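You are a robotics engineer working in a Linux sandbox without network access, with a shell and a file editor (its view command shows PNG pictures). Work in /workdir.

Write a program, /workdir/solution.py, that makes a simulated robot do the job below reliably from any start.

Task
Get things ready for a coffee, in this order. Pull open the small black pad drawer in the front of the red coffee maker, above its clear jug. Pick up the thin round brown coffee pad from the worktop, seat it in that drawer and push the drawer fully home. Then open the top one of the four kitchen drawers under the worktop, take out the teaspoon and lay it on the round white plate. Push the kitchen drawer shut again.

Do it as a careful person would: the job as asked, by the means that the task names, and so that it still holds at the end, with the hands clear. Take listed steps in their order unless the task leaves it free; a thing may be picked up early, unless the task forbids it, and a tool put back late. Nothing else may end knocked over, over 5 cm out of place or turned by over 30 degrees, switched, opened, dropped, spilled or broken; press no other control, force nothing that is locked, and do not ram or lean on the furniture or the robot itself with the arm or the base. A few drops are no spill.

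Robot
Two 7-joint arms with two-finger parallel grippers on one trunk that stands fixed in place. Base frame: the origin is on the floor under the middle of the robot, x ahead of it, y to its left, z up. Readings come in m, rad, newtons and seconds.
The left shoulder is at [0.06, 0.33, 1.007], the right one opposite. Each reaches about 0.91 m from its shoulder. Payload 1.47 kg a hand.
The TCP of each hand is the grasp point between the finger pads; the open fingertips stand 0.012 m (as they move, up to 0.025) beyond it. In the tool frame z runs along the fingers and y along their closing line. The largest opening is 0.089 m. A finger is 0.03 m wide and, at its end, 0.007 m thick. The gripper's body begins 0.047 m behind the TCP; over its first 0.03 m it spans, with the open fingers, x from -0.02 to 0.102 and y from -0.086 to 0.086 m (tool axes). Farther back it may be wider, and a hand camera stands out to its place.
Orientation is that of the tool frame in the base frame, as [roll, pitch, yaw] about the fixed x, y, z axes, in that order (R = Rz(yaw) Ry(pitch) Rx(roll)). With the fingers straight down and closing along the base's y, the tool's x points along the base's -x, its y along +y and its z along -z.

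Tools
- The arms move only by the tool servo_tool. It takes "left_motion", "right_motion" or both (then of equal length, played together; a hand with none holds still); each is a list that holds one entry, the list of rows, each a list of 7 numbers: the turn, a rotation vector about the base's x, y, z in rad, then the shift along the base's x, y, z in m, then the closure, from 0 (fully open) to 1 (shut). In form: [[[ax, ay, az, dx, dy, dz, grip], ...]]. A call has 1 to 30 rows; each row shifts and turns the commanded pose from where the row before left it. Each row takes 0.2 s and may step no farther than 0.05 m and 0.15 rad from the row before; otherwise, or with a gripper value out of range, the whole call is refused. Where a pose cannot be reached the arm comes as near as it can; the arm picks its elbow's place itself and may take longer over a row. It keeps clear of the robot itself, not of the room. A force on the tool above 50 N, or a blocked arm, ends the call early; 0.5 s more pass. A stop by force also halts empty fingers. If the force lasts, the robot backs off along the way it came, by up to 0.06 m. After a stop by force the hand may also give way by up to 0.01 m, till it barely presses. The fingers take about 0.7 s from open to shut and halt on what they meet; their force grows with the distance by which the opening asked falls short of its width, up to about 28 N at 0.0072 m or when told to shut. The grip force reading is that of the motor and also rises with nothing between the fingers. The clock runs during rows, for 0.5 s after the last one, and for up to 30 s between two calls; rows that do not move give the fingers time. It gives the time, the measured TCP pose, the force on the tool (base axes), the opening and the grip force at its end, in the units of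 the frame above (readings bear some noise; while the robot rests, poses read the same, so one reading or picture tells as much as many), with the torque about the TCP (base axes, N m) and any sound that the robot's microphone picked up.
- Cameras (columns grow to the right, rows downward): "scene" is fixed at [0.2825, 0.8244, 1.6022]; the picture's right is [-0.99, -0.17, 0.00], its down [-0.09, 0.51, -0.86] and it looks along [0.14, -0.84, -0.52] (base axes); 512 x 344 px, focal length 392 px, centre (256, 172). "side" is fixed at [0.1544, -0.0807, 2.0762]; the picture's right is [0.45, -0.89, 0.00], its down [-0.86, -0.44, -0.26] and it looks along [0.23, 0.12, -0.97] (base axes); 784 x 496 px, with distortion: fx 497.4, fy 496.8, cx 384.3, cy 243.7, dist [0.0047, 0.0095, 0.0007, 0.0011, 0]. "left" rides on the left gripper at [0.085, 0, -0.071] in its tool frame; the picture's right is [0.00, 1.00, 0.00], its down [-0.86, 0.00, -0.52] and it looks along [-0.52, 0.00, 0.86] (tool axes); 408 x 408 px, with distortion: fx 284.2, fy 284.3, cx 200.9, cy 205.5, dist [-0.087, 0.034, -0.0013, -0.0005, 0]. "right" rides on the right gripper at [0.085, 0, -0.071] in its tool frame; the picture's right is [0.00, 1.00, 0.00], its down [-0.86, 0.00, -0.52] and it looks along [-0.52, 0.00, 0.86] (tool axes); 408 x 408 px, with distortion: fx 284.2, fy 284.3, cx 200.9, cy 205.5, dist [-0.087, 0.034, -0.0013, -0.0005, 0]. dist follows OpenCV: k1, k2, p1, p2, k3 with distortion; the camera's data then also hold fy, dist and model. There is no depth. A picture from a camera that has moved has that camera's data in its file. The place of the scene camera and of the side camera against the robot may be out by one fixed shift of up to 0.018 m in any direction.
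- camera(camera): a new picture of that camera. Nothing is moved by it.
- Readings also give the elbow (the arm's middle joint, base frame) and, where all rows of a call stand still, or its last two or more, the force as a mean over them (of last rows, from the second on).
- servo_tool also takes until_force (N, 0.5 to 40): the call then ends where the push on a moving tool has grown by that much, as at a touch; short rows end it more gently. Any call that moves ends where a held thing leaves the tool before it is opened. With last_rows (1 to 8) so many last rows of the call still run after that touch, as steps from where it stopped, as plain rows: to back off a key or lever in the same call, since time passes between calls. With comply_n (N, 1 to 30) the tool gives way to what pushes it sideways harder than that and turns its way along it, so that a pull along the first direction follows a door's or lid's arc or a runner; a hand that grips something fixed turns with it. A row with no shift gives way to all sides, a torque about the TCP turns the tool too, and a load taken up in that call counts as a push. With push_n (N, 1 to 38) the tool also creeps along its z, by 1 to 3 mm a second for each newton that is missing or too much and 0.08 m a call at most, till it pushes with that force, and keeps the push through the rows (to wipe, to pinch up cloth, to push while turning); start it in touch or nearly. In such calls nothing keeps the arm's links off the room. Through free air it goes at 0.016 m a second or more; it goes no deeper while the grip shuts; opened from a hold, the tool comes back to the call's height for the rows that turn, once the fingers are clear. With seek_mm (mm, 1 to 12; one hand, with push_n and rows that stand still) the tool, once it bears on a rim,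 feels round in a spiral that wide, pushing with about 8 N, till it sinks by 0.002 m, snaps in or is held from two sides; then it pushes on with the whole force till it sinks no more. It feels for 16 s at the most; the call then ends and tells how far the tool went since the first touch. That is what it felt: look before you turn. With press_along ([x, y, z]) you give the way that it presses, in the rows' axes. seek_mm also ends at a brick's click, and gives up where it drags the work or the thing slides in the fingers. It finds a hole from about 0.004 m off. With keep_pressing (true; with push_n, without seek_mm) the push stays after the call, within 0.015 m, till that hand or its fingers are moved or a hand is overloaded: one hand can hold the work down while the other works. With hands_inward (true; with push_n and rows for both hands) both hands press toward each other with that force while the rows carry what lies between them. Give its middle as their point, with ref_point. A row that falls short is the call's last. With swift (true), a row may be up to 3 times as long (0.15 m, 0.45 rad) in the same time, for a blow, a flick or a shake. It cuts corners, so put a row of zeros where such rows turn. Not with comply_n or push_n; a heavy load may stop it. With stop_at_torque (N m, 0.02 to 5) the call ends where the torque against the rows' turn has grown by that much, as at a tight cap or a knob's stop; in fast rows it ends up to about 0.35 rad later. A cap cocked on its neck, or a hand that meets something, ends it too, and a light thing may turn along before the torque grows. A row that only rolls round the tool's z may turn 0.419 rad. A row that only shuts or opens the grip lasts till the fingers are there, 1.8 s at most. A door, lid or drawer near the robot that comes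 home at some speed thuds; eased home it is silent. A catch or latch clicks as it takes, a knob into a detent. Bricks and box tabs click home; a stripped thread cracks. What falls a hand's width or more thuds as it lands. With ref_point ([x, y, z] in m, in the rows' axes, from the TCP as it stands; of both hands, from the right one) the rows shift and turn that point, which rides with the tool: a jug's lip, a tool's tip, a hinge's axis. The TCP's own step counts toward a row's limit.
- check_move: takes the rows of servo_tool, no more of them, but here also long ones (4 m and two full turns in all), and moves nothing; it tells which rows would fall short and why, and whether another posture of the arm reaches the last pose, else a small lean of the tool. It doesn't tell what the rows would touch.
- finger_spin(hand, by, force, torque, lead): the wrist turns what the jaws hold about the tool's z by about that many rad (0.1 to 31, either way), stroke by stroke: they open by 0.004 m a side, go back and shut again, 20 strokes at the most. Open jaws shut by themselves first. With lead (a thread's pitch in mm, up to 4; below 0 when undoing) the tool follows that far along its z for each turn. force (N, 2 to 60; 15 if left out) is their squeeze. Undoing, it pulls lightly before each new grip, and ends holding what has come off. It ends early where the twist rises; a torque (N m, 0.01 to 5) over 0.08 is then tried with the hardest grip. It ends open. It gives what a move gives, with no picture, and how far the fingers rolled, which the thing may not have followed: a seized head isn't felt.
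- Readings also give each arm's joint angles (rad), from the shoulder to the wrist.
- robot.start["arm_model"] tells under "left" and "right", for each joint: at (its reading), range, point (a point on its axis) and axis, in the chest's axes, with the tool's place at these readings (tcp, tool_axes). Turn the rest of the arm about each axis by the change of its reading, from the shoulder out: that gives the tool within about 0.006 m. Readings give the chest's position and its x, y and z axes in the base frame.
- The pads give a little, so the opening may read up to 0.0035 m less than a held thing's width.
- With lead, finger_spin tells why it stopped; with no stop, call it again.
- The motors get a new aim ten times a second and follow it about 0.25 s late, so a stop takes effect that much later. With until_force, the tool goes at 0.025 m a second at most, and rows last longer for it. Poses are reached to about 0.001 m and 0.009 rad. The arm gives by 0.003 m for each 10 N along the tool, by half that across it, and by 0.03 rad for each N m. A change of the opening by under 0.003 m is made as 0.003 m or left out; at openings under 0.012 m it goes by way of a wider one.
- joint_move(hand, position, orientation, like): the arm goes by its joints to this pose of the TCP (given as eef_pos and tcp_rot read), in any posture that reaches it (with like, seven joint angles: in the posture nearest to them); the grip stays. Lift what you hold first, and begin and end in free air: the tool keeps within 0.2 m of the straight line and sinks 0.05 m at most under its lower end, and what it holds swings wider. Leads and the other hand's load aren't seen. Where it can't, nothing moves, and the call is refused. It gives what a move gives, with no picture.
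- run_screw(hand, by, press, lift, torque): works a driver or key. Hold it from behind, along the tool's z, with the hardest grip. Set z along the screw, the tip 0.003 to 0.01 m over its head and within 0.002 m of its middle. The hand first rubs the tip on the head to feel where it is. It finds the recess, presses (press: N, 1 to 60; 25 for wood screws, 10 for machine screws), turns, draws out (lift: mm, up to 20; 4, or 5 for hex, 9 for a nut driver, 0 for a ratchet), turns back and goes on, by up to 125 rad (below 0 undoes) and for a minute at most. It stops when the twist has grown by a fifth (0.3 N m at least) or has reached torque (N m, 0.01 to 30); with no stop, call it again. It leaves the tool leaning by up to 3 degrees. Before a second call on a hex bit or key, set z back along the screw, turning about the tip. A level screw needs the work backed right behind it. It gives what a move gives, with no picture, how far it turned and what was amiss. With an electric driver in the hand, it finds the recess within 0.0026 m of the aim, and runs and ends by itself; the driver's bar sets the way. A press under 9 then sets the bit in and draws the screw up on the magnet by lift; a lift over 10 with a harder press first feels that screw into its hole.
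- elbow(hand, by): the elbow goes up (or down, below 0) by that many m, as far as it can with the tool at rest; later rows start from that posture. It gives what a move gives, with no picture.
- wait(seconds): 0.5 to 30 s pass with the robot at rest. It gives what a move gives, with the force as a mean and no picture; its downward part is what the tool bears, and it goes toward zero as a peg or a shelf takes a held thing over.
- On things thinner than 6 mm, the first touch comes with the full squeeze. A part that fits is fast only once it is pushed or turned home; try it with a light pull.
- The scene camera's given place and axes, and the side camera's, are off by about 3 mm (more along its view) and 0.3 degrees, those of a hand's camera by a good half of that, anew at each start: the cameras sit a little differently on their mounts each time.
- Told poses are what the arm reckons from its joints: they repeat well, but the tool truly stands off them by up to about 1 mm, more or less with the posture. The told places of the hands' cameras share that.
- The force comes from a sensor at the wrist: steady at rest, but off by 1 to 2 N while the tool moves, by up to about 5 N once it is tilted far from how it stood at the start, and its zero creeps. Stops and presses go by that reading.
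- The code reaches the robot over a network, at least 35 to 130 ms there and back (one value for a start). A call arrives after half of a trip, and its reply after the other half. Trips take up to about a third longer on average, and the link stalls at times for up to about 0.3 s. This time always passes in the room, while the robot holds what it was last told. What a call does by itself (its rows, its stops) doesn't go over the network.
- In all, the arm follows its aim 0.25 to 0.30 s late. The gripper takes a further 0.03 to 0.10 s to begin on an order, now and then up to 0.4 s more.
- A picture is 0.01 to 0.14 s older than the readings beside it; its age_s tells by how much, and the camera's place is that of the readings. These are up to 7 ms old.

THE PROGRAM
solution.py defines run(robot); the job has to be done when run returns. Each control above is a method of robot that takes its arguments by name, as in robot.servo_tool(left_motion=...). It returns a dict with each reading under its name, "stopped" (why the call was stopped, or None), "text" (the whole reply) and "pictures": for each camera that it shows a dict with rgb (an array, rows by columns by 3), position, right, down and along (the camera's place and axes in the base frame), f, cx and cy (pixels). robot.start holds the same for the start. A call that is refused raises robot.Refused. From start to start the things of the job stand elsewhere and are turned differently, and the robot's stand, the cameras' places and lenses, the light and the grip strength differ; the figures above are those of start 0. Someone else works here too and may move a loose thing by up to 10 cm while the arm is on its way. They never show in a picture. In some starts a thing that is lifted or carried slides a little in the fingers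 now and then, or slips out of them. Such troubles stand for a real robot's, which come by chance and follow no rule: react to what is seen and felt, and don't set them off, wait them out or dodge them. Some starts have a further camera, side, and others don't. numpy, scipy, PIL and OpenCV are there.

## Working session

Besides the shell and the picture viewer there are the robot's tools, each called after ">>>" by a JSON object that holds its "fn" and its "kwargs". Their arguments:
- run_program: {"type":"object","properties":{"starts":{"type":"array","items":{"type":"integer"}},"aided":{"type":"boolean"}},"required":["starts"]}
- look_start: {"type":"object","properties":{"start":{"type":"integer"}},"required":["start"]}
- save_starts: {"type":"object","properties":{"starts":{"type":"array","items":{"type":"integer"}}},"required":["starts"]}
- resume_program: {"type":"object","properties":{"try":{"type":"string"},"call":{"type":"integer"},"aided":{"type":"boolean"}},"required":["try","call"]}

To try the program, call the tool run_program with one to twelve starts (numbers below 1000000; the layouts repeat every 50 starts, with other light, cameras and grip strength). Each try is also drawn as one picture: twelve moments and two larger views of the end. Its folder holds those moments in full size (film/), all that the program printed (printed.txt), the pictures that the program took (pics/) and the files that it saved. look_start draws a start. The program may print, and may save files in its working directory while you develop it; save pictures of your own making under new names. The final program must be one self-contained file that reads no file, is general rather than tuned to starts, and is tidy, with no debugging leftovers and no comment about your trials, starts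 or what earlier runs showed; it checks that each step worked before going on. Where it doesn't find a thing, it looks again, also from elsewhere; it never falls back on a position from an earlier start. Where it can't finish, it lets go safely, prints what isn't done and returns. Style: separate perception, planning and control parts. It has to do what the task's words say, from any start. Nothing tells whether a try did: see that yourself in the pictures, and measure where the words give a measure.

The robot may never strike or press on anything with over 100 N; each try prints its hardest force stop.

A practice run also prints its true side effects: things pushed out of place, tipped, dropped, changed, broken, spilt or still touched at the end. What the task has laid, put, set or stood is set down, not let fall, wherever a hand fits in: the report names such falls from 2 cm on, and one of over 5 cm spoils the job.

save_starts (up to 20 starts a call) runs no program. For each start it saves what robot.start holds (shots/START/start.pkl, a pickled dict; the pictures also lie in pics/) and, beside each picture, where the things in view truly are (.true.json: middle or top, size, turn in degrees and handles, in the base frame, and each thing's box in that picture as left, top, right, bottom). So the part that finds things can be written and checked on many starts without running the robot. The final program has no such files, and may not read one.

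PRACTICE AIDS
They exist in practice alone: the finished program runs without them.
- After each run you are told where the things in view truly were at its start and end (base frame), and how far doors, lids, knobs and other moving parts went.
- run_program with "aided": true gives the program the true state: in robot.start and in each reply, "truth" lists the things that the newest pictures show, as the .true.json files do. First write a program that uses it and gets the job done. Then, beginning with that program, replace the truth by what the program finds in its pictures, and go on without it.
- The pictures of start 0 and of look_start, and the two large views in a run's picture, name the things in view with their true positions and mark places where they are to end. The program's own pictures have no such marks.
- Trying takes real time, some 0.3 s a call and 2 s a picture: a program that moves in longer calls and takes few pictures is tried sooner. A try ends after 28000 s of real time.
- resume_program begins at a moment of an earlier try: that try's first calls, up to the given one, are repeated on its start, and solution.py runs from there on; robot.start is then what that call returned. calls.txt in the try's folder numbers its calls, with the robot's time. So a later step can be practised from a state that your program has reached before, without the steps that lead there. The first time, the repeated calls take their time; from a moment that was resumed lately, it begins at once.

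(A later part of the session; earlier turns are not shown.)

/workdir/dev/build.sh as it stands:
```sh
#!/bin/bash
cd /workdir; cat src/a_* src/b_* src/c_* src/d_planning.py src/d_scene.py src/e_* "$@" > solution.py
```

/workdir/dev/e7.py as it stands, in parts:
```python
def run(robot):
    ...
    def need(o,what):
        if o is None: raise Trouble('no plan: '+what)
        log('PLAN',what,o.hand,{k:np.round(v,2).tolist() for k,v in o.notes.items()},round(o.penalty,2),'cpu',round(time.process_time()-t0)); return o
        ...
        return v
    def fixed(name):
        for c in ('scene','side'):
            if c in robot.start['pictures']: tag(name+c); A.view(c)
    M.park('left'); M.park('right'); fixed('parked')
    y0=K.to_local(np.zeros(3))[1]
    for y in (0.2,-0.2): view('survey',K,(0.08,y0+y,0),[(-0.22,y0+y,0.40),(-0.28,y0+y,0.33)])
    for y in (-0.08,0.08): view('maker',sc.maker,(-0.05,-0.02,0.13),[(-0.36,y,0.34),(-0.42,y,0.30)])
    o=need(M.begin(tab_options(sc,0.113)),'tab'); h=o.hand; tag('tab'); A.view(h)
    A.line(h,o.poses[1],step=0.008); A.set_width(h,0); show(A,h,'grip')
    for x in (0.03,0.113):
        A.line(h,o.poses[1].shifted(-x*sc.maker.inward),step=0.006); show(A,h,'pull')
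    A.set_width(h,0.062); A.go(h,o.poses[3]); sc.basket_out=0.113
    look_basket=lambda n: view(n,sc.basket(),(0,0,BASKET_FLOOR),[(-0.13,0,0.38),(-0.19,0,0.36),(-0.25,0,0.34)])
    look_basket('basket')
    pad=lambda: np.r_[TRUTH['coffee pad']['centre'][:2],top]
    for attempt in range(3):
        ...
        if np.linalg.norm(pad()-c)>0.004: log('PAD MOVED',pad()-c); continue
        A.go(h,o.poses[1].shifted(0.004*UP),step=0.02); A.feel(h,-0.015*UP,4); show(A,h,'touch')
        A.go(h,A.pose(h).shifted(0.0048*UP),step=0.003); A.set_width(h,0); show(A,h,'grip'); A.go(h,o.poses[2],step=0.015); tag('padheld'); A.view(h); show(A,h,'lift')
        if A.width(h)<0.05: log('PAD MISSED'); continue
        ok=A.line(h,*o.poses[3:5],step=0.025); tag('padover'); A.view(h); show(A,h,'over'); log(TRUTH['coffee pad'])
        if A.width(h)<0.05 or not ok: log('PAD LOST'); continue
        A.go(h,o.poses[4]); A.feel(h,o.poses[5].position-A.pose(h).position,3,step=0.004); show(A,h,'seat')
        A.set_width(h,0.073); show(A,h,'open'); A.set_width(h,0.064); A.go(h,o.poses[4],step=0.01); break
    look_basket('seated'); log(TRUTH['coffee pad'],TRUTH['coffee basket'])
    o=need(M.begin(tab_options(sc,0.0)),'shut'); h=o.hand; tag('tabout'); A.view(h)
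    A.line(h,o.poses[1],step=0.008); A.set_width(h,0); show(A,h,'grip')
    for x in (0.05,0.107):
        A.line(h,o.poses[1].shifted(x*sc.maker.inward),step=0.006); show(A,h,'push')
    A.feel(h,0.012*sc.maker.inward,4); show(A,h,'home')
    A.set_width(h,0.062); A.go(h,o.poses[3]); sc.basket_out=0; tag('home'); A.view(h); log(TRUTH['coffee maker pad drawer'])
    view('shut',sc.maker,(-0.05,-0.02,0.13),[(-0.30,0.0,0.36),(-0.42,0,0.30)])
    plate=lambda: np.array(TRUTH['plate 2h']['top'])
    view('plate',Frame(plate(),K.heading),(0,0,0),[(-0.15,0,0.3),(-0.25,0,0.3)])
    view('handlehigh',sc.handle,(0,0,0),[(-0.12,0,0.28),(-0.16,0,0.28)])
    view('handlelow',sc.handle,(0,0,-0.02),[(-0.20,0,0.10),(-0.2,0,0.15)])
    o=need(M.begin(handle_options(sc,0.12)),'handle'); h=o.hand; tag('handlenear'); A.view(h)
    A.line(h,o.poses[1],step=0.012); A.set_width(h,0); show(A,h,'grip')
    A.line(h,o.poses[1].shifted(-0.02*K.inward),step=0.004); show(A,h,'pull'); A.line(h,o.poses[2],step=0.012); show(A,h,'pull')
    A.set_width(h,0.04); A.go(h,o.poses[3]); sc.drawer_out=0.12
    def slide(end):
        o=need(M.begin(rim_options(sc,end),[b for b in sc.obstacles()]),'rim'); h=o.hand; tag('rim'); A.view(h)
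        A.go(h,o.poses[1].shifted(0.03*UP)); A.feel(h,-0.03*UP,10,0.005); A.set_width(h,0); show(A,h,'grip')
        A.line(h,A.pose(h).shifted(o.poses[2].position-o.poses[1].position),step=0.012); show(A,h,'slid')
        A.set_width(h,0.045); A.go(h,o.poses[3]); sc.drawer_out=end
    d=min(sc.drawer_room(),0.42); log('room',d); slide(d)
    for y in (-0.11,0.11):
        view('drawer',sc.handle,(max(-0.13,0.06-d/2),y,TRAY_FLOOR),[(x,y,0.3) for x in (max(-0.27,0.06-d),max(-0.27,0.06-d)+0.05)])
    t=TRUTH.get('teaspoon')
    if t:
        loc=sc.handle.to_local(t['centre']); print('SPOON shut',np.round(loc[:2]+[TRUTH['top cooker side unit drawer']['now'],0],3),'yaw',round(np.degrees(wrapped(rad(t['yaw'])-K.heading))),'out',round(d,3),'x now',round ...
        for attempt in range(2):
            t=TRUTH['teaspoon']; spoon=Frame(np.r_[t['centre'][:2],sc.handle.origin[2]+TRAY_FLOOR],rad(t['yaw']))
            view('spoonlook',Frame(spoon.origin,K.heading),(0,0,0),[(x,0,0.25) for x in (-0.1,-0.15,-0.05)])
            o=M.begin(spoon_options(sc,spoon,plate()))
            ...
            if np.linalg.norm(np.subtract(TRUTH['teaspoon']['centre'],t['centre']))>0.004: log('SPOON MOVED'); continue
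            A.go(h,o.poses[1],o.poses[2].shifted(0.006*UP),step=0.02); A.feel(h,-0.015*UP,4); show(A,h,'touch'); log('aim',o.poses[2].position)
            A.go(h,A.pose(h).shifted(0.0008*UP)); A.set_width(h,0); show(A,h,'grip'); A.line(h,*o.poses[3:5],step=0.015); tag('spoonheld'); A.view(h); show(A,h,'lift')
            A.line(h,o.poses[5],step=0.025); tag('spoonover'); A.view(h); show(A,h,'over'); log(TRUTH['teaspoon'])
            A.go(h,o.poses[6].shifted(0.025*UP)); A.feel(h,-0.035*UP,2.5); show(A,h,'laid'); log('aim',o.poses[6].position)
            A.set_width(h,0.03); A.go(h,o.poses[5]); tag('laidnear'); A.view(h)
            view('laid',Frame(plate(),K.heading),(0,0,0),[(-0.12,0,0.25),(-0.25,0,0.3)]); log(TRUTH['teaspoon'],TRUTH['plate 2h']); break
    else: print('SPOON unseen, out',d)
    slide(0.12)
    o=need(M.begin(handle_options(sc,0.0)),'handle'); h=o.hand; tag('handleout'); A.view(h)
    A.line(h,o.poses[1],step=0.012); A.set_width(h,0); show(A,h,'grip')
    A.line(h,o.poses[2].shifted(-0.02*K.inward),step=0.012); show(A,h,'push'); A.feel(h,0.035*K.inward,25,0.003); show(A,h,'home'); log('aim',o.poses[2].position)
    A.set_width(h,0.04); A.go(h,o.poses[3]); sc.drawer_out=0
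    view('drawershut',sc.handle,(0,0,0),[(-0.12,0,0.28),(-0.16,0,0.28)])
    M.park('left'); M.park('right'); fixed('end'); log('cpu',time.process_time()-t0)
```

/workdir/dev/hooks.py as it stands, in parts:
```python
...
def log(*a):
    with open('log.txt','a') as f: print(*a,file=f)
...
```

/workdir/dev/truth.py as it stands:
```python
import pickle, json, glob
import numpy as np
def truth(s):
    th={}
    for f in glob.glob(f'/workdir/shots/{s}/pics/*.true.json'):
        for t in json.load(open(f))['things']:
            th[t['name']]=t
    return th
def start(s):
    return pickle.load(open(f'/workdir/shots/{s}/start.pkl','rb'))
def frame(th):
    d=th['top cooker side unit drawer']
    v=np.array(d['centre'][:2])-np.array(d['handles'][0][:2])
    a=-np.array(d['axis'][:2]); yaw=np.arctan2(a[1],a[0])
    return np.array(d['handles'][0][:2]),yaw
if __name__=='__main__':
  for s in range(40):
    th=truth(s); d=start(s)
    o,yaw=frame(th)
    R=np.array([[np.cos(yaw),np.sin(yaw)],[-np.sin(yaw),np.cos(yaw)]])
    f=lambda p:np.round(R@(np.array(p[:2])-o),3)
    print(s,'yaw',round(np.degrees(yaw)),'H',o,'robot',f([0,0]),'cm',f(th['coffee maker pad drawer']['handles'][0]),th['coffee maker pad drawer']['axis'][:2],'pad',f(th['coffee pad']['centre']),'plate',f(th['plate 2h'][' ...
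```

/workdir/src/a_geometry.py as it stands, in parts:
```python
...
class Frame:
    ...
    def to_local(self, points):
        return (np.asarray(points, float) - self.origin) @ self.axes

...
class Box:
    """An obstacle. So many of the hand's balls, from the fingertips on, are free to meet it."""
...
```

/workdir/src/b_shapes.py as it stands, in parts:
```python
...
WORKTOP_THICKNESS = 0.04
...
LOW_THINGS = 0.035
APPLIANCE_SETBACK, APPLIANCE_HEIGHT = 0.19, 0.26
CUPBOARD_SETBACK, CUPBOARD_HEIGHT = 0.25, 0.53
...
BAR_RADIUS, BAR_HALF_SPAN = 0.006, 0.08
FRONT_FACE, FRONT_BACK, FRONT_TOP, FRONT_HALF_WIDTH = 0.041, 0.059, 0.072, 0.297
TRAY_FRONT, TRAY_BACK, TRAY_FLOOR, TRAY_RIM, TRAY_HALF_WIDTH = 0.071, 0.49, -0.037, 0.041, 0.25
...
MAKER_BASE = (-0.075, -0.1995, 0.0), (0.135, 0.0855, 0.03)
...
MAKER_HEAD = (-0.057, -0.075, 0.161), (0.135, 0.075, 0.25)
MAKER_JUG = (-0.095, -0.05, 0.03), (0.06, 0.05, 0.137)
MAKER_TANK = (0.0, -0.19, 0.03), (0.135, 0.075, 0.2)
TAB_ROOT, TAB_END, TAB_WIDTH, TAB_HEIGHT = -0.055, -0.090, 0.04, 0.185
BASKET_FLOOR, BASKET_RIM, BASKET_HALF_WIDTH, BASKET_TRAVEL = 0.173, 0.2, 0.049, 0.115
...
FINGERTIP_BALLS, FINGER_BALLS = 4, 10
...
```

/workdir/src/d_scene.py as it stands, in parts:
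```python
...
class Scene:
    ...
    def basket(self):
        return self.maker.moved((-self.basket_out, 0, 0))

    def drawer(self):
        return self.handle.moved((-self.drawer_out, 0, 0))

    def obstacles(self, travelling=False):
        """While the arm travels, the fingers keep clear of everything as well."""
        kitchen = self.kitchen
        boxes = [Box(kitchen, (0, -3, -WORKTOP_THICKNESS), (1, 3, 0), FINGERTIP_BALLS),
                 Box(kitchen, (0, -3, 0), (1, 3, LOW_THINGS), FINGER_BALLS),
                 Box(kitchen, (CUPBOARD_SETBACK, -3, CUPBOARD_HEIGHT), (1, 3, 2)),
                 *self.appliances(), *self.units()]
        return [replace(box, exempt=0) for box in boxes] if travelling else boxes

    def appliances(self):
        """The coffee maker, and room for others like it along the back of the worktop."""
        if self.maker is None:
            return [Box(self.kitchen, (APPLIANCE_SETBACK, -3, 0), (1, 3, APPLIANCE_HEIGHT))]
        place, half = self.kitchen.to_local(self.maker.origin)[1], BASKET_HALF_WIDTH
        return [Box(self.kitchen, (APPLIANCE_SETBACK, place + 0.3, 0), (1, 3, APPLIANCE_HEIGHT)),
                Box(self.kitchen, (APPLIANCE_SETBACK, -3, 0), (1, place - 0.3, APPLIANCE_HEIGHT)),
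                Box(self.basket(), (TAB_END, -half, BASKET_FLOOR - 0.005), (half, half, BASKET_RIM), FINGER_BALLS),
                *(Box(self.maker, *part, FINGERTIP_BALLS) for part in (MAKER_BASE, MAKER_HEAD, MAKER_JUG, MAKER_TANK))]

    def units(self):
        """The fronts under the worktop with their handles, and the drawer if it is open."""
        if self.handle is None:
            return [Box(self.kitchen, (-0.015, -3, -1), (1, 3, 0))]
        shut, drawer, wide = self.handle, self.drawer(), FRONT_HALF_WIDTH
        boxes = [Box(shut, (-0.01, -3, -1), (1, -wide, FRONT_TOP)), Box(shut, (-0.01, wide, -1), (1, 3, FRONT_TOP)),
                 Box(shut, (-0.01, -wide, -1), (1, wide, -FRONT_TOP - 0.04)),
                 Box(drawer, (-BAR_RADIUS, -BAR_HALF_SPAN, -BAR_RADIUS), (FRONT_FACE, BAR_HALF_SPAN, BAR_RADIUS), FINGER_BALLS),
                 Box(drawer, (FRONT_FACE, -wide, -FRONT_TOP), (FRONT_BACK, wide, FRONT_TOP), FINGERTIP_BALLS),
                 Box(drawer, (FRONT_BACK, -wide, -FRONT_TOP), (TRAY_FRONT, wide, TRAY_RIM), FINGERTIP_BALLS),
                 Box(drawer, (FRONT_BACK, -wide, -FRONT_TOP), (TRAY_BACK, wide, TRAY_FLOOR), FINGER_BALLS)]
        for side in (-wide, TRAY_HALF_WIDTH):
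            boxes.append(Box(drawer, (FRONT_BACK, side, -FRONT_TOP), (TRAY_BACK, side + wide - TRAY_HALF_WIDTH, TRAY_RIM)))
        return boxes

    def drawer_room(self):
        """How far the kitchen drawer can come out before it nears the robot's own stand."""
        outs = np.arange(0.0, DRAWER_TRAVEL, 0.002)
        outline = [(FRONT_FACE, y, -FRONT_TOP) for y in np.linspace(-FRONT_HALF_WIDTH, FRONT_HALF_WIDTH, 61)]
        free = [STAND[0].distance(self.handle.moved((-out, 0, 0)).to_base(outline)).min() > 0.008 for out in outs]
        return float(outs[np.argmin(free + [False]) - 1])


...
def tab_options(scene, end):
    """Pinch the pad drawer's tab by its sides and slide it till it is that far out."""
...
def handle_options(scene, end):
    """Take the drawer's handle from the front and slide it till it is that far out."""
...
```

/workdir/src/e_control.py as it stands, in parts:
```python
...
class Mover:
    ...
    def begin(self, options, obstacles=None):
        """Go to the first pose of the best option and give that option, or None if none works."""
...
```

```bash
cd /workdir; python3 - <<'EOF'
s=open('/workdir/src/d_scene.py').read()
i=s.index('    def obstacles(');j=s.index('    def drawer_room')
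s=s[:i]+'''    def obstacles(self, travelling=False):
        """While the arm travels, the fingers keep clear of everything as well."""
        boxes = self.fixtures() + self.drawers()
        return [replace(box, exempt=0) for box in boxes] if travelling else boxes

    def fixtures(self):
        kitchen, wide = self.kitchen, FRONT_HALF_WIDTH
        boxes = [Box(kitchen, (0, -3, -WORKTOP_THICKNESS), (1, 3, 0), FINGERTIP_BALLS),
                 Box(kitchen, (0, -3, 0), (1, 3, LOW_THINGS), FINGER_BALLS),
                 Box(kitchen, (CUPBOARD_SETBACK, -3, CUPBOARD_HEIGHT), (1, 3, 2))]
        spans = [(-3, 3)]
        if self.maker:
            place = kitchen.to_local(self.maker.origin)[1]
            spans = [(-3, place - 0.3), (place + 0.3, 3)]
            boxes += [Box(self.maker, *part, FINGERTIP_BALLS) for part in (MAKER_BASE, MAKER_HEAD, MAKER_JUG, MAKER_TANK)]
        boxes += [Box(kitchen, (APPLIANCE_SETBACK, low, 0), (1, high, APPLIANCE_HEIGHT)) for low, high in spans]
        if self.handle is None:
            return boxes + [Box(kitchen, (-0.015, -3, -1), (1, 3, 0))]
        return boxes + [Box(self.handle, (-0.01, -3, -1), (1, -wide, FRONT_TOP)),
                        Box(self.handle, (-0.01, wide, -1), (1, 3, FRONT_TOP)),
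                        Box(self.handle, (-0.01, -wide, -1), (1, wide, -FRONT_TOP - 0.04))]

    def drawers(self):
        boxes, half, wide = [], BASKET_HALF_WIDTH, FRONT_HALF_WIDTH
        if self.maker:
            boxes.append(Box(self.basket(), (TAB_END, -half, BASKET_FLOOR - 0.005), (half, half, BASKET_RIM), FINGER_BALLS))
        if self.handle:
            parts = [((-BAR_RADIUS, -BAR_HALF_SPAN, -BAR_RADIUS), (FRONT_FACE, BAR_HALF_SPAN, BAR_RADIUS), 0),
                     ((FRONT_FACE, -wide, -FRONT_TOP), (FRONT_BACK, wide, FRONT_TOP), 0),
                     ((FRONT_BACK, -wide, -FRONT_TOP), (TRAY_FRONT, wide, TRAY_RIM), 0),
                     ((FRONT_BACK, -wide, -FRONT_TOP), (TRAY_BACK, -TRAY_HALF_WIDTH, TRAY_RIM), 0),
                     ((FRONT_BACK, TRAY_HALF_WIDTH, -FRONT_TOP), (TRAY_BACK, wide, TRAY_RIM), 0),
                     ((FRONT_BACK, -wide, -FRONT_TOP), (TRAY_BACK, wide, TRAY_FLOOR), FINGER_BALLS)]
            boxes += [Box(self.drawer(), *part) for part in parts]
        return boxes

'''+s[j:]
open('/workdir/src/d_scene.py','w').write(s)
s=open('/workdir/dev/e7.py').read()
s=s.replace("M.begin(tab_options(sc,0.113))","M.begin(tab_options(sc,0.113),sc.fixtures())").replace("M.begin(tab_options(sc,0.0))","M.begin(tab_options(sc,0.0),sc.fixtures())")
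s=s.replace("[b for b in sc.obstacles()]","sc.fixtures()").replace("M.begin(handle_options(sc,0.12))","M.begin(handle_options(sc,0.12),sc.fixtures())").replace("M.begin(handle_options(sc,0.0))","M.begin(handle_options(sc,0.0),sc.fixtures())")
s=s.replace("TRUTH['coffee basket']","TRUTH.get('coffee basket')")
open('/workdir/dev/e7.py','w').write(s)
EOF
dev/build.sh dev/hooks.py dev/e7.py; cd /tmp/w; rm -f log.txt; python3 /workdir/dev/fake.py 0 23 35 3 1 5; grep -E "PLAN|NO|room" log.txt | grep -v "PLAN pad" | cut -c1-150 | tr '\n' ';'
```

```text
=== start 0
TROUBLE no plan: rim
TIME 17.2
=== start 23
TROUBLE no plan: rim
TIME 8.2
=== start 35
TROUBLE no plan: rim
TIME 13.8
=== start 3
TROUBLE no plan: rim
TIME 10.0
=== start 1
TROUBLE no plan: rim
TIME 12.7
=== start 5
TROUBLE no plan: rim
TIME 16.2
PLAN tab left {} 0.0 cpu 1;PLAN shut right {} 0.0 cpu 16;PLAN handle right {} 0.0 cpu 16;room 0.35000000000000003;PLAN tab right {} 0.0 cpu 1;PLAN shut left {} 0.0 cpu 7;PLAN handle right {} 0.0 cpu 7;room 0.42;PLAN tab right {} 0.26 cpu 1;PLAN shut right {} 0.26 cpu 12;PLAN handle right {} 0.0 cpu 13;room 0.126;PLAN tab right {} 0.0 cpu 1;PLAN shut right {} 0.0 cpu 8;PLAN handle left {} 0.0 cpu 9;room 0.24;PLAN tab right {} 0.26 cpu 0;PLAN shut right {} 0.26 cpu 11;PLAN handle right {} 0.0 cpu 12;room 0.176;PLAN tab right {} 0.0 cpu 0;PLAN shut right {} 0.0 cpu 15;PLAN handle right {} 0.0 cpu 16;room 0.3;
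```

```bash
cd /workdir; python3 - <<'EOF'
s=open('/workdir/dev/e7.py').read()
s=s.replace("o=need(M.begin(handle_options(sc,0.12),sc.fixtures()),'handle')","d=min(sc.drawer_room(),0.42); first=d if d<0.2 else 0.145; o=need(M.begin(handle_options(sc,first),sc.fixtures()),'handle')")
s=s.replace("sc.drawer_out=0.12","sc.drawer_out=first").replace("d=min(sc.drawer_room(),0.42); log('room',d); slide(d)","log('room',d)\n    if d>first: slide(d)").replace("    slide(0.12)","    if d>first: slide(first)")
open('/workdir/dev/e7.py','w').write(s)
EOF
dev/build.sh dev/hooks.py dev/e7.py; cd /tmp/w; rm -f log.txt; python3 /workdir/dev/fake.py 0 23 35 3 1 5; grep -E "PLAN|NO|room" log.txt | grep -v "PLAN pad" | cut -c1-150 | tr '\n' ';'
```

```text
=== start 0
SPOON unseen, out 0.35000000000000003
TIME 20.1
=== start 23
SPOON unseen, out 0.42
TIME 9.9
=== start 35
SPOON unseen, out 0.126
TIME 14.4
=== start 3
SPOON unseen, out 0.24
TIME 11.4
=== start 1
SPOON unseen, out 0.176
TIME 14.0
=== start 5
SPOON unseen, out 0.3
TIME 19.6
PLAN tab left {} 0.0 cpu 1;PLAN shut right {} 0.0 cpu 16;PLAN handle right {} 0.0 cpu 17;room 0.35000000000000003;PLAN rim right {} 0.0 cpu 18;PLAN rim right {} 0.0 cpu 19;PLAN handle right {} 0.0 cpu 20;PLAN tab right {} 0.0 cpu 0;PLAN shut left {} 0.0 cpu 7;PLAN handle right {} 0.0 cpu 7;room 0.42;PLAN rim right {} 0.18 cpu 8;PLAN rim right {} 0.18 cpu 9;PLAN handle right {} 0.0 cpu 10;PLAN tab right {} 0.26 cpu 1;PLAN shut right {} 0.26 cpu 11;PLAN handle right {} 0.0 cpu 12;room 0.126;PLAN handle right {} 0.0 cpu 14;PLAN tab right {} 0.0 cpu 1;PLAN shut right {} 0.0 cpu 8;PLAN handle left {} 0.0 cpu 9;room 0.24;PLAN rim left {} 0.0 cpu 10;PLAN rim left {} 0.0 cpu 10;PLAN handle left {} 0.0 cpu 11;PLAN tab right {} 0.26 cpu 0;PLAN shut right {} 0.26 cpu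 11;PLAN handle right {} 0.0 cpu 12;room 0.176;PLAN handle right {} 0.0 cpu 13;PLAN tab right {} 0.0 cpu 0;PLAN shut right {} 0.0 cpu 16;PLAN handle right {} 0.35 cpu 17;room 0.3;PLAN rim right {} 0.0 cpu 18;PLAN rim right {} 0.0 cpu 18;PLAN handle right {} 0.0 cpu 19;
```

>>> {"fn": "run_program", "kwargs": {"starts": [0,4,32,23,8,22], "aided": true}}

```text
start 0: the program crashed; ended at 214 s after 143 calls; force stops 2, the hardest at 58 N; side effects: none; picture: runs/009_start0/film.png
truly, at the start (base frame, m): coffee maker pad drawer middle [0.764, -0.05, 1.09], slid to -0.0 (shut 0.0, open 0.115); coffee pad middle [0.543, 0.052, 0.915], turned 78.0 degrees; coffee basket top [0.775, -0.05, 1.083], turned -90.0 degrees; top cooker side unit drawer middle [0.725, 0.143, 0.778], slid to 0.0 (shut 0.0, open 0.475); plate 2h top [0.577, -0.176, 0.915], turned 1.0 degrees
truly, at the end (base frame, m): coffee maker pad drawer middle [0.764, -0.05, 1.09], slid to 0.0001 (shut 0.0, open 0.115); coffee pad middle [0.776, -0.049, 1.089], turned 79.0 degrees; top cooker side unit drawer middle [0.374, 0.143, 0.778], slid to 0.3504 (shut 0.0, open 0.475); teaspoon middle [0.426, 0.023, 0.767], turned -63.0 degrees; plate 2h top [0.577, -0.176, 0.915], turned 1.0 degrees; plate middle [0.577, -0.176, 0.921], turned 1.0 degrees; coffee pad dish middle [0.6, 0.2, 0.922], turned -90.0 degrees; coffee maker switch middle [0.726, -0.19, 0.943], turned to -10.0 degrees (shut -10.0, open 10.0); coffee jug middle [0.754, -0.05, 0.992], turned -90.0 degrees; coffee maker middle [0.805, -0.108, 1.035], turned -90.0 degrees; coffee maker tank middle [0.835, -0.188, 1.01], turned -90.0 degrees; second cooker side unit drawer middle [0.725, 0.143, 0.635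], slid to 0.0 (shut 0.0, open 0.475)
truly, parts that move: coffee maker pad drawer slides from 0 (shut) to 115 (open) mm: -0 at the start, -0 to 113.2 on the way, 0.1 at the end; top cooker side unit drawer slides from 0 (shut) to 475 (open) mm: 0 at the start, 0 to 351.2 on the way, 350.4 at the end; coffee maker switch turns from -10 (shut) to 10 (open) degrees: -10 at the start, -10 to -10 on the way, -10 at the end; toaster browning dial turns from 0 (shut) to 250 (open) degrees: 100 at the start, 100 to 100 on the way, 100 at the end; toaster lever slides from 0 (shut) to 76 (open) mm: -0 at the start, -0 to -0 on the way, -0 at the end; coffee maker socket switch turns from -10 (shut) to 10 (open) degrees: 10 at the start, 10 to 10 on the way, 10 at the end; second cooker side unit drawer slides from 0 (shut) to 475 (open) mm: 0 at the start, 0 to 0 on the way, 0 at the end; egg boiler switch turns from -10 (shut) to 10 (open) degrees: -10 at the start, -10 to -10 on the way, -10 at the end
SPOON shut [ 0.299 -0.119] yaw -64 out 0.35 x now -0.051
Traceback (most recent call last):
  File "solution.py", line 781, in run
    A.go(h,o.poses[6].shifted(0.025*UP)); A.feel(h,-0.035*UP,2.5); show(A,h,'laid'); log('aim',o.poses[6].position)
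    ~~~~^^^^^^^^^^^^^^^^^^^^^^^^^^^^^^^^
  File "solution.py", line 594, in go
    raise Trouble(f"the {hand} arm was stopped: {self.readings['stopped']}")
<run_path>.Trouble: the right arm was stopped: stopped in row 3 (right hand): the force on the tool passed its limit at 55 N (the readings are from after the stop); the commanded pose is now the measured one

start 4: the program ran to its end; ended at 188 s after 135 calls; force stops 0; side effects: none; picture: runs/009_start4/film.png
truly, at the start (base frame, m): coffee maker pad drawer middle [0.54, -0.54, 1.09], slid to -0.0 (shut 0.0, open 0.115); coffee pad middle [0.518, -0.359, 0.915], turned -34.0 degrees; coffee basket top [0.548, -0.548, 1.083], turned -135.0 degrees; top cooker side unit drawer middle [0.649, -0.376, 0.778], slid to 0.0 (shut 0.0, open 0.475); plate 2h top [0.325, -0.487, 0.915], turned 52.0 degrees; egg boiler switch middle [0.165, -0.819, 0.943], turned to -10.0 degrees (shut -10.0, open 10.0); egg boiler lid middle [0.233, -0.898, 1.023], turned -135.0 degrees; plate middle [0.325, -0.487, 0.921], turned 52.0 degrees; coffee maker switch middle [0.414, -0.612, 0.943], turned to -10.0 degrees (shut -10.0, open 10.0); coffee maker tank middle [0.493, -0.688, 1.01], turned -135.0 degrees; egg boiler middle [0.218, -0.882, 0.945], turned -135.0 degrees
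truly, at the end (base frame, m): coffee maker pad drawer middle [0.54, -0.54, 1.09], slid to 0.0 (shut 0.0, open 0.115); coffee pad middle [0.548, -0.546, 1.089], turned 16.0 degrees; top cooker side unit drawer middle [0.649, -0.376, 0.778], slid to 0.0 (shut 0.0, open 0.475); plate 2h top [0.325, -0.487, 0.915], turned 52.0 degrees; egg boiler switch middle [0.165, -0.819, 0.943], turned to -10.0 degrees (shut -10.0, open 10.0); egg boiler lid middle [0.233, -0.898, 1.023], turned -135.0 degrees; plate middle [0.325, -0.487, 0.921], turned 52.0 degrees; coffee maker switch middle [0.414, -0.612, 0.943], turned to -10.0 degrees (shut -10.0, open 10.0); coffee maker tank middle [0.493, -0.688, 1.01], turned -135.0 degrees; egg boiler middle [0.218, -0.882, 0.945], turned -135.0 degrees
truly, parts that move: coffee maker pad drawer slides from 0 (shut) to 115 (open) mm: -0 at the start, -0 to 112.4 on the way, 0 at the end; top cooker side unit drawer slides from 0 (shut) to 475 (open) mm: 0 at the start, 0 to 178.4 on the way, 0 at the end; egg boiler switch turns from -10 (shut) to 10 (open) degrees: -10 at the start, -10 to -10 on the way, -10 at the end; coffee maker switch turns from -10 (shut) to 10 (open) degrees: -10 at the start, -10 to -10 on the way, -10 at the end; toaster browning dial turns from 0 (shut) to 250 (open) degrees: 100 at the start, 100 to 100 on the way, 100 at the end; toaster lever slides from 0 (shut) to 76 (open) mm: -0 at the start, -0 to -0 on the way, -0 at the end; toaster cancel button slides from 0 (shut) to 2 (open) mm: -0 at the start, -0 to -0 on the way, -0 at the end; second cooker side unit drawer slides from 0 (shut) to 475 (open) mm: 0 at the start, 0 to 0 on the way, 0 at the end
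SPOON shut [ 0.141 -0.029] yaw 110 out 0.176 x now -0.037
NO SPOON PLAN

start 32: the program ran to its end; ended at 178 s after 131 calls; force stops 0; side effects: none; picture: runs/009_start32/film.png
truly, at the start (base frame, m): coffee maker pad drawer middle [0.505, -0.575, 1.09], slid to -0.0 (shut 0.0, open 0.115); coffee pad middle [0.482, -0.36, 0.915], turned -49.0 degrees; top cooker side unit drawer middle [0.614, -0.411, 0.778], slid to 0.0 (shut 0.0, open 0.475); plate 2h top [0.269, -0.58, 0.915], turned -45.0 degrees; plate middle [0.269, -0.58, 0.921], turned -45.0 degrees; coffee maker switch middle [0.379, -0.647, 0.943], turned to -10.0 degrees (shut -10.0, open 10.0); egg boiler lid middle [0.198, -0.933, 1.023], turned -135.0 degrees; egg boiler switch middle [0.13, -0.854, 0.943], turned to -10.0 degrees (shut -10.0, open 10.0); coffee maker tank middle [0.458, -0.723, 1.01], turned -135.0 degrees
truly, at the end (base frame, m): coffee maker pad drawer middle [0.504, -0.574, 1.09], slid to 0.0 (shut 0.0, open 0.115); coffee pad middle [0.515, -0.579, 1.089], turned -23.0 degrees; top cooker side unit drawer middle [0.614, -0.411, 0.778], slid to 0.0 (shut 0.0, open 0.475); plate 2h top [0.268, -0.578, 0.915], turned -45.0 degrees; plate middle [0.268, -0.578, 0.921], turned -45.0 degrees; coffee maker switch middle [0.378, -0.646, 0.943], turned to -10.0 degrees (shut -10.0, open 10.0); egg boiler switch middle [0.13, -0.854, 0.943], turned to -10.0 degrees (shut -10.0, open 10.0); egg boiler lid middle [0.198, -0.933, 1.023], turned -135.0 degrees; coffee maker tank middle [0.457, -0.722, 1.01], turned -135.0 degrees; coffee jug middle [0.497, -0.567, 0.992], turned -135.0 degrees; coffee maker middle [0.493, -0.644, 1.035], turned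 -135.0 degrees
truly, parts that move: coffee maker pad drawer slides from 0 (shut) to 115 (open) mm: -0 at the start, -0 to 109.1 on the way, 0 at the end; top cooker side unit drawer slides from 0 (shut) to 475 (open) mm: 0 at the start, 0 to 127.1 on the way, 0 at the end; coffee maker switch turns from -10 (shut) to 10 (open) degrees: -10 at the start, -10 to -10 on the way, -10 at the end; egg boiler switch turns from -10 (shut) to 10 (open) degrees: -10 at the start, -10 to -10 on the way, -10 at the end; toaster browning dial turns from 0 (shut) to 250 (open) degrees: 100 at the start, 100 to 100 on the way, 100 at the end; toaster cancel button slides from 0 (shut) to 2 (open) mm: -0 at the start, -0 to -0 on the way, -0 at the end; toaster lever slides from 0 (shut) to 76 (open) mm: -0 at the start, -0 to -0 on the way, -0 at the end; second cooker side unit drawer slides from 0 (shut) to 475 (open) mm: 0 at the start, 0 to 0 on the way, 0 at the end
SPOON unseen, out 0.126

start 23: the program ran to its end; ended at 273 s after 186 calls; force stops 0; side effects: none; picture: runs/009_start23/film.png
truly, at the start (base frame, m): coffee maker pad drawer middle [0.914, 0.0, 1.09], slid to -0.0 (shut 0.0, open 0.115); coffee pad middle [0.782, 0.127, 0.915], turned -131.0 degrees; coffee basket top [0.925, 0.0, 1.083], turned -90.0 degrees; top cooker side unit drawer middle [0.875, 0.193, 0.778], slid to 0.0 (shut 0.0, open 0.475); plate 2h top [0.75, -0.17, 0.915], turned 0.0 degrees
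truly, at the end (base frame, m): coffee maker pad drawer middle [0.914, 0.0, 1.09], slid to 0.0002 (shut 0.0, open 0.115); top cooker side unit drawer middle [0.875, 0.193, 0.778], slid to 0.0 (shut 0.0, open 0.475); teaspoon middle [0.749, -0.17, 0.927], turned -128.0 degrees; plate 2h top [0.75, -0.17, 0.915], turned 0.0 degrees
truly, parts that move: coffee maker pad drawer slides from 0 (shut) to 115 (open) mm: -0 at the start, -0 to 112 on the way, 0.2 at the end; top cooker side unit drawer slides from 0 (shut) to 475 (open) mm: 0 at the start, 0 to 420.7 on the way, 0 at the end; coffee maker switch turns from -10 (shut) to 10 (open) degrees: -10 at the start, -10 to -10 on the way, -10 at the end; coffee maker socket switch turns from -10 (shut) to 10 (open) degrees: 10 at the start, 10 to 10 on the way, 10 at the end; toaster browning dial turns from 0 (shut) to 250 (open) degrees: 100 at the start, 100 to 100 on the way, 100 at the end; toaster cancel button slides from 0 (shut) to 2 (open) mm: -0 at the start, -0 to -0 on the way, -0 at the end; toaster lever slides from 0 (shut) to 76 (open) mm: -0 at the start, -0 to -0 on the way, -0 at the end; second cooker side unit drawer slides from 0 (shut) to 475 (open) mm: 0 at the start, 0 to 0 on the way, 0 at the end
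SPOON shut [ 0.344 -0.078] yaw -125 out 0.42 x now -0.077

start 8: the program ran to its end; ended at 265 s after 183 calls; force stops 0; side effects: none; picture: runs/009_start8/film.png
truly, at the start (base frame, m): coffee maker pad drawer middle [0.714, -0.05, 1.09], slid to -0.0 (shut 0.0, open 0.115); coffee pad middle [0.486, 0.077, 0.915], turned 127.0 degrees; coffee basket top [0.725, -0.05, 1.083], turned -90.0 degrees; top cooker side unit drawer middle [0.675, 0.143, 0.778], slid to 0.0 (shut 0.0, open 0.475); plate 2h top [0.507, -0.19, 0.915], turned 87.0 degrees; plate middle [0.507, -0.19, 0.921], turned 87.0 degrees; coffee pad dish middle [0.55, 0.2, 0.922], turned -90.0 degrees
truly, at the end (base frame, m): coffee maker pad drawer middle [0.714, -0.049, 1.09], slid to 0.0 (shut 0.0, open 0.115); top cooker side unit drawer middle [0.675, 0.143, 0.778], slid to 0.0 (shut 0.0, open 0.475); plate 2h top [0.507, -0.19, 0.915], turned 87.0 degrees
truly, parts that move: coffee maker pad drawer slides from 0 (shut) to 115 (open) mm: -0 at the start, -0 to 112.6 on the way, 0 at the end; top cooker side unit drawer slides from 0 (shut) to 475 (open) mm: 0 at the start, 0 to 299.3 on the way, 0 at the end; coffee maker switch turns from -10 (shut) to 10 (open) degrees: -10 at the start, -10 to -10 on the way, -10 at the end; toaster browning dial turns from 0 (shut) to 250 (open) degrees: 100 at the start, 100 to 100 on the way, 100 at the end; toaster cancel button slides from 0 (shut) to 2 (open) mm: -0 at the start, -0 to -0 on the way, -0 at the end; toaster lever slides from 0 (shut) to 76 (open) mm: -0 at the start, -0 to -0 on the way, -0 at the end; second cooker side unit drawer slides from 0 (shut) to 475 (open) mm: 0 at the start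, 0 to 0 on the way, 0 at the end; egg boiler switch turns from -10 (shut) to 10 (open) degrees: -10 at the start, -10 to -10 on the way, -10 at the end
SPOON shut [ 0.116 -0.096] yaw -122 out 0.3 x now -0.183

start 22: the program ran to its end; ended at 218 s after 153 calls; force stops 0; side effects: none; picture: runs/009_start22/film.png
truly, at the start (base frame, m): coffee maker pad drawer middle [0.714, -0.1, 1.09], slid to -0.0 (shut 0.0, open 0.115); coffee pad middle [0.53, 0.027, 0.915], turned 170.0 degrees; coffee basket top [0.725, -0.1, 1.083], turned -90.0 degrees; top cooker side unit drawer middle [0.675, 0.093, 0.778], slid to 0.0 (shut 0.0, open 0.475); plate 2h top [0.512, -0.17, 0.915], turned -179.0 degrees; plate middle [0.512, -0.17, 0.921], turned -179.0 degrees; coffee pad dish middle [0.55, 0.15, 0.922], turned -90.0 degrees
truly, at the end (base frame, m): coffee maker pad drawer middle [0.714, -0.099, 1.09], slid to 0.0001 (shut 0.0, open 0.115); coffee pad middle [0.726, -0.101, 1.089], turned -166.0 degrees; top cooker side unit drawer middle [0.675, 0.093, 0.778], slid to 0.0 (shut 0.0, open 0.475); plate 2h top [0.512, -0.17, 0.915], turned -179.0 degrees
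truly, parts that move: coffee maker pad drawer slides from 0 (shut) to 115 (open) mm: -0 at the start, -0 to 112.5 on the way, 0.1 at the end; top cooker side unit drawer slides from 0 (shut) to 475 (open) mm: 0 at the start, 0 to 300.7 on the way, 0 at the end; coffee maker switch turns from -10 (shut) to 10 (open) degrees: -10 at the start, -10 to -10 on the way, -10 at the end; coffee maker socket switch turns from -10 (shut) to 10 (open) degrees: 10 at the start, 10 to 10 on the way, 10 at the end; toaster browning dial turns from 0 (shut) to 250 (open) degrees: 100 at the start, 100 to 100 on the way, 100 at the end; toaster cancel button slides from 0 (shut) to 2 (open) mm: -0 at the start, -0 to -0 on the way, -0 at the end; toaster lever slides from 0 (shut) to 76 (open) mm: -0 at the start, -0 to -0 on the way, -0 at the end; second cooker side unit drawer slides from 0 (shut) to 475 (open) mm: 0 at the start, 0 to 0 on the way, 0 at the end
SPOON shut [ 0.322 -0.063] yaw 59 out 0.3 x now 0.022
NO SPOON PLAN
```

```bash
cd /workdir; cat > dev/lg.sh <<'EOF'
#!/bin/bash
sed -e "s/'name': //g; s/'size': \[[^]]*\], //g; s/'box': \[[^]]*\]//g; s/ q \[[^]]*\]//; s/'shut_open[^]]*\]//; s/'moves': 'slides', //; s/stop None \[\]//; s/stop stopped in row [0-9]* ([a-z]* hand): the force on the tool changed by as much as was asked.*/FELT/" "$@" | cut -c1-${W:-200}
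EOF
chmod +x dev/lg.sh; dev/lg.sh runs/009_start0/log.txt | tail -9; tail -12 runs/009_start0/calls.txt | cut -c1-200; dev/lg.sh runs/009_start23/log.txt | tail -22; grep -h "^pull\|^push\|^home" runs/009_start*/log.txt | awk '{print $1,$10,$11,$12}' | tr '\n' ' '
```

```text
grip right t 170.5 p [0.3824, 0.1432, 0.8738] F [-0.9, 0.3, 0.1] w 0.0179 
slid right t 174.9 p [0.1762, 0.1434, 0.8739] F [-1.8, 0.1, 0.3] w 0.0179 
PLAN spoon right {'grip': [-0.04, 0.35, 0.0, 0.0], 'swing': 0.0} 0.85 cpu 15
touch right t 206.7 p [0.4067, 0.0656, 0.7877] F [-0.4, 0.8, -0.5] w 0.0296 FELT
aim [0.4068179  0.06537943 0.78815461]
grip right t 208.8 p [0.4066, 0.0658, 0.7898] F [0.1, 1.6, 1.3] w 0.0 
lift right t 209.8 p [0.4043, 0.0649, 0.8151] F [-0.6, 0.6, -1.1] w 0.0 stop stopped in row 3 (right hand): the held thing left the tool; the commanded pose is now the measured one []
over right t 212.4 p [0.4621, -0.0367, 0.9164] F [-3.9, 0.1, 1.1] w 0.0 stop stopped in row 10 (right hand): the force on the tool passed its limit at 58 N (the readings are from after the stop); the 
{'teaspoon', 'centre': [0.426, 0.023, 0.767], 'yaw': -63.0, 'tilt': 3, 'foot_top_z': [0.759, 0.774], 'handles': [[0.417, 0.041, 0.766]]}
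132 200.8 s servo_tool
133 201.6 s servo_tool
134 201.8 s camera
135 204.8 s servo_tool
136 206.7 s servo_tool
137 207.5 s servo_tool
138 208.8 s servo_tool
139 209.8 s servo_tool
140 210.0 s camera
141 212.4 s servo_tool
142 212.6 s camera
143 213.8 s servo_tool
PLAN rim right {} 0.18 cpu 7
grip right t 162.7 p [0.5332, 0.1329, 0.8734] F [0.3, 1.4, 0.5] w 0.018 
slid right t 167.9 p [0.2566, 0.1326, 0.8736] F [-0.5, 1.5, 0.5] w 0.018 
PLAN spoon right {'grip': [-0.02, -0.7, 0.0, 0.0], 'swing': 0.0} 0.7 cpu 11
touch right t 204.7 p [0.5583, 0.1246, 0.7881] F [-0.1, -0.7, 0.8] w 0.0299 FELT
aim [0.55779024 0.12469747 0.78877538]
grip right t 206.7 p [0.5581, 0.1247, 0.7893] F [0.4, -0.6, 0.2] w 0.0072 
lift right t 211.5 p [0.5574, 0.1248, 1.0238] F [-0.3, -0.1, 0.5] w 0.0072 
over right t 215.0 p [0.7553, -0.1603, 1.0157] F [0.3, 0.1, 0.7] w 0.0072 
{'teaspoon', 'centre': [0.748, -0.17, 0.992], 'yaw': -127.0, 'tilt': 13, 'foot_top_z': [0.981, 1.004], 'handles': [[0.76, -0.155, 0.992]]}
laid right t 219.3 p [0.7571, -0.1612, 0.9498] F [-0.2, -0.2, 0.9] w 0.0072 FELT
aim [ 0.75679024 -0.16030253  0.94477538]
{'teaspoon', 'centre': [0.749, -0.17, 0.927], 'yaw': -128.0, 'tilt': 8, 'foot_top_z': [0.915, 0.938], 'handles': [[0.761, -0.155, 0.927]]} {'plate 2h', 'top': [0.75, -0.17, 0.915], 'yaw': 0.0}
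PLAN rim right {} 0.18 cpu 12
grip right t 239.4 p [0.2577, 0.1321, 0.8738] F [-1.1, 0.4, 0.2] w 0.018 
slid right t 244.6 p [0.5339, 0.1322, 0.874] F [0.0, 0.4, 0.1] w 0.018 
PLAN handle right {} 0.0 cpu 13
grip right t 257.4 p [0.4786, 0.1932, 0.7971] F [-0.1, -0.9, 0.4] w 0.0112 
push right t 260.2 p [0.6068, 0.193, 0.7973] F [5.1, 3.5, 0.1] w 0.0112 
home right t 263.0 p [0.6222, 0.1929, 0.7973] F [-1.0, -1.3, 0.6] w 0.0112 FELT
aim [0.6241363  0.193      0.79703528]
cpu 13.174237985
pull [1.1, -1.4, -0.5] pull [1.5, -2.6, -0.6] push [-5.4, -0.7, 0.4] push [-5.5, -0.6, 0.7] home [-2.4, -1.7, -0.1] pull [4.8, 3.1, -7.4] pull [-0.4, 2.0, -12.3] pull [4.2, 0.3, 0.5] pull [3.5, -1.1, 0.7] push [-2.3, -1.9, 0.0] push [-4.0, -1.9, -0.1] home [2.2, 1.3, 0.7] pull [1.3, -1.4, -4.2] pull [-0.7, -3.8, -7.9] push [1.3, -2.8, 0.5] home [-4.1, -5.2, 0.6] pull [2.7, -1.2, 0.5] pull [2.5, -1.2, 0.2] push [-2.0, 0.6, 2.4] push [-2.5, -1.2, 2.3] home [1.7, -1.7, 1.1] pull [11.4, 6.0, 0.1] pull [-1.5, -1.0, 0.1] push [5.1, 3.5, 0.1] home [-1.0, -1.3, 0.6] pull [5.2, 2.9, -0.6] pull [1.5, 0.7, -0.9] push [-4.7, 2.9, 2.8] push [-5.4, 2.8, 2.9] home [-0.3, 1.2, 2.4] pull [-1.0, 1.4, 3.1] pull [-2.0, 1.7, 3.4] push [-4.4, 1.7, 0.3] home [-4.3, 3.1, -0.6] pull [2.8, -1.6, -0.1] pull [1.6, -1.1, 0.2] push [-3.0, -0.2, 0.2] push [-2.5, 2.0, 0.2] home [0.1, 0.7, 0.0] pull [-0.9, -3.2, -1.5] pull [-4.4, -3.5, -5.1] push [-0.9, -0.3, -12.0] home [-23.4, 9.6, -3.9] pull [2.4, -2.9, 1.7] pull [2.1, -2.5, 1.9] push [-2.8, -0.1, 2.1] push [-3.5, -1.9, 2.3] home [-1.3, -0.5, 1.0] pull [1.6, -2.6, 2.9] pull [0.3, -2.6, 3.9] push [-1.6, -2.3, 3.5] home [-0.8, -1.4, 0.5] 
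```

View /workdir/runs/009_start0/film.png

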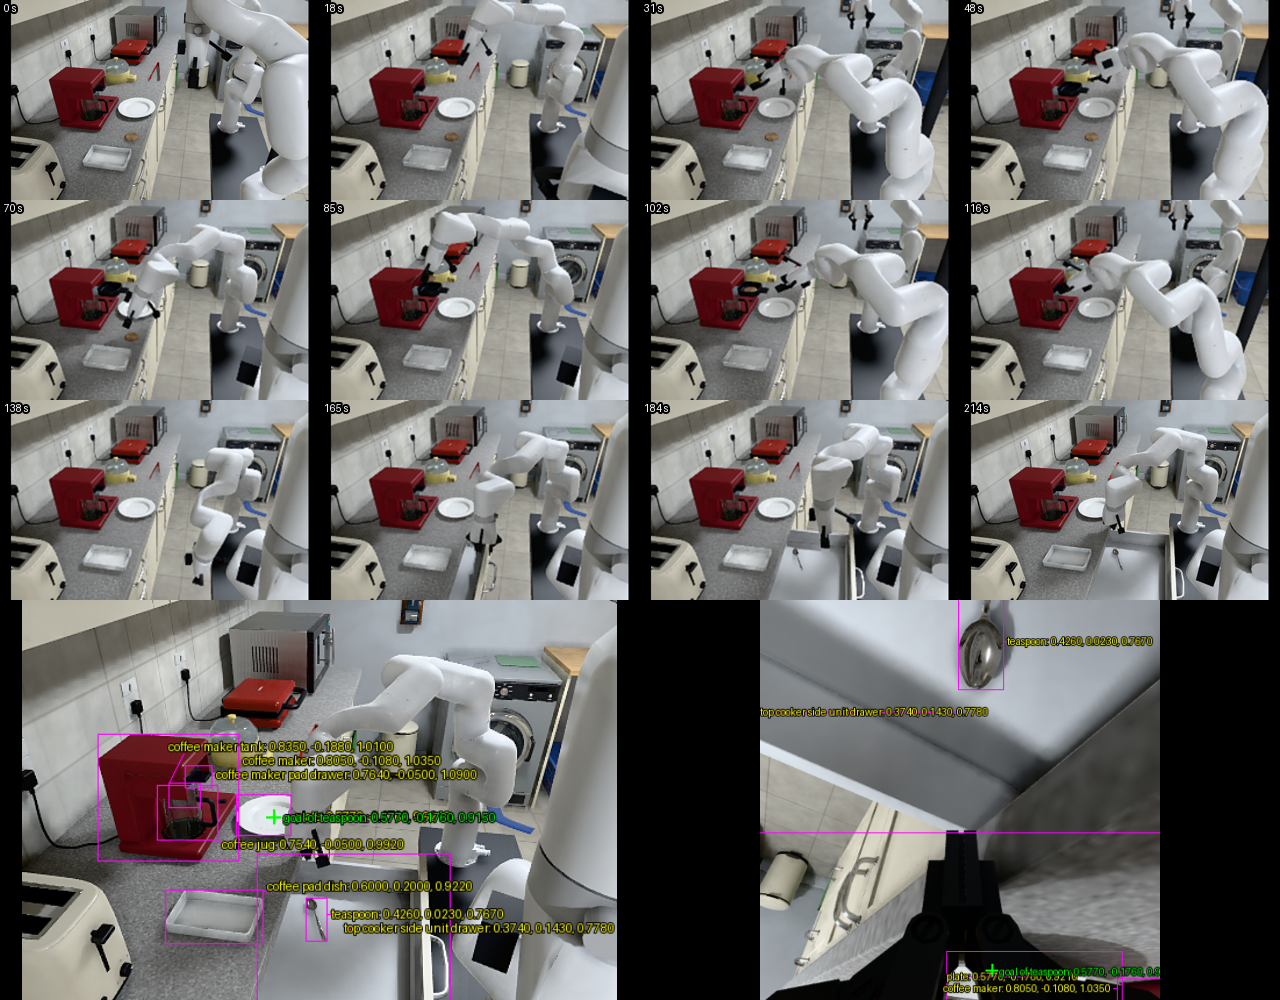

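```bash
cd /workdir; cat dev/e3.py | head -50; ls runs/005_start0/*.pkl
```

```text
def run(robot):
    b=Bot(robot); d=np.radians
    k=Kin(robot.start,'left')
    cam=np.array(robot.start['pictures']['scene']['position'])
    b.move('right',[0.3,-0.45,1.25])
    p=np.array([0.40,0.42,1.2])
    # tool leaned so that the scene camera sees it square on
    v=p+[0,0,0.1]-cam; v/=np.linalg.norm(v)
    z=np.array([0,0,-1.])+v*v[2]; z/=np.linalg.norm(z)
    R1=np.c_[np.cross(-v,z),-v,z]
    R2=R1@rz(d(-90))
    for i,(R,gs) in enumerate([(R1,[0,1]),(R2,[0,0.25,0.55,0.8,1])]):
        q,e=k.ik(p,R,b.last['left_joint angles']); print('want',np.round(q,3),e)
        try:
            rep=b.upd(robot.joint_move(hand='left',position=list(map(float,p)),orientation=list(map(float,Rot.from_matrix(R).as_euler('xyz'))),like=list(map(float,q))))
            print(rep['text'][:300]); b.show('left')
        except robot.Refused as ex:
            print('refused',ex); continue
        for g in gs:
            b.jaw('left',0.089*(1-g)); b.pic('scene'); b.pic('left')
            pickle.dump(b.last,open('pose%02d.pkl'%(b.n-1),'wb'))
    b.jaw('left',0.089)
    # same pose, other postures
    rng=np.random.default_rng(0)
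    p=np.array([0.3,0.3,1.2]); R=tool()
    for i in range(6):
        q,e=k.ik(p,R,np.array([0.86,-0.637,-0.342,1.693,-0.225,2.049,-2.665])+rng.normal(size=7)*[1,.3,1,.2,.5,.2,.3])
        print('want',np.round(q,3),e)
        try:
            rep=b.upd(robot.joint_move(hand='left',position=list(map(float,p)),orientation=list(map(float,Rot.from_matrix(R).as_euler('xyz'))),like=list(map(float,q))))
            b.show('left')
        except robot.Refused as ex:
            print('refused',ex)
    for rv in (2.0,1.5):
        q=np.array(b.last['left_joint angles']); q[6]+=rv; p,R,_,_=k.fk(q); print('want',np.round(q,3))
        try:
            rep=b.upd(robot.joint_move(hand='left',position=list(map(float,p)),orientation=list(map(float,Rot.from_matrix(R).as_euler('xyz'))),like=list(map(float,q))))
            b.show('left')
        except robot.Refused as ex:
            print('refused',ex)
    print(robot.check_move(left_motion=[[[0,0,0,0,0,-0.2,0],[0,0,0,-0.2,-0.2,0,0],[0,0,0,0,0,-0.3,0],[0,0,0,0,-0.5,0.2,0]]]))
runs/005_start0/01_scene.pkl
runs/005_start0/02_left.pkl
runs/005_start0/03_scene.pkl
runs/005_start0/04_left.pkl
runs/005_start0/05_scene.pkl
runs/005_start0/06_left.pkl
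runs/005_start0/07_scene.pkl
runs/005_start0/08_left.pkl
runs/005_start0/09_scene.pkl
runs/005_start0/10_left.pkl
runs/005_start0/11_scene.pkl
runs/005_start0/12_left.pkl
runs/005_start0/13_scene.pkl
runs/005_start0/14_left.pkl
runs/005_start0/pose01.pkl
runs/005_start0/pose03.pkl
runs/005_start0/pose05.pkl
runs/005_start0/pose07.pkl
runs/005_start0/pose09.pkl
runs/005_start0/pose11.pkl
runs/005_start0/pose13.pkl
```

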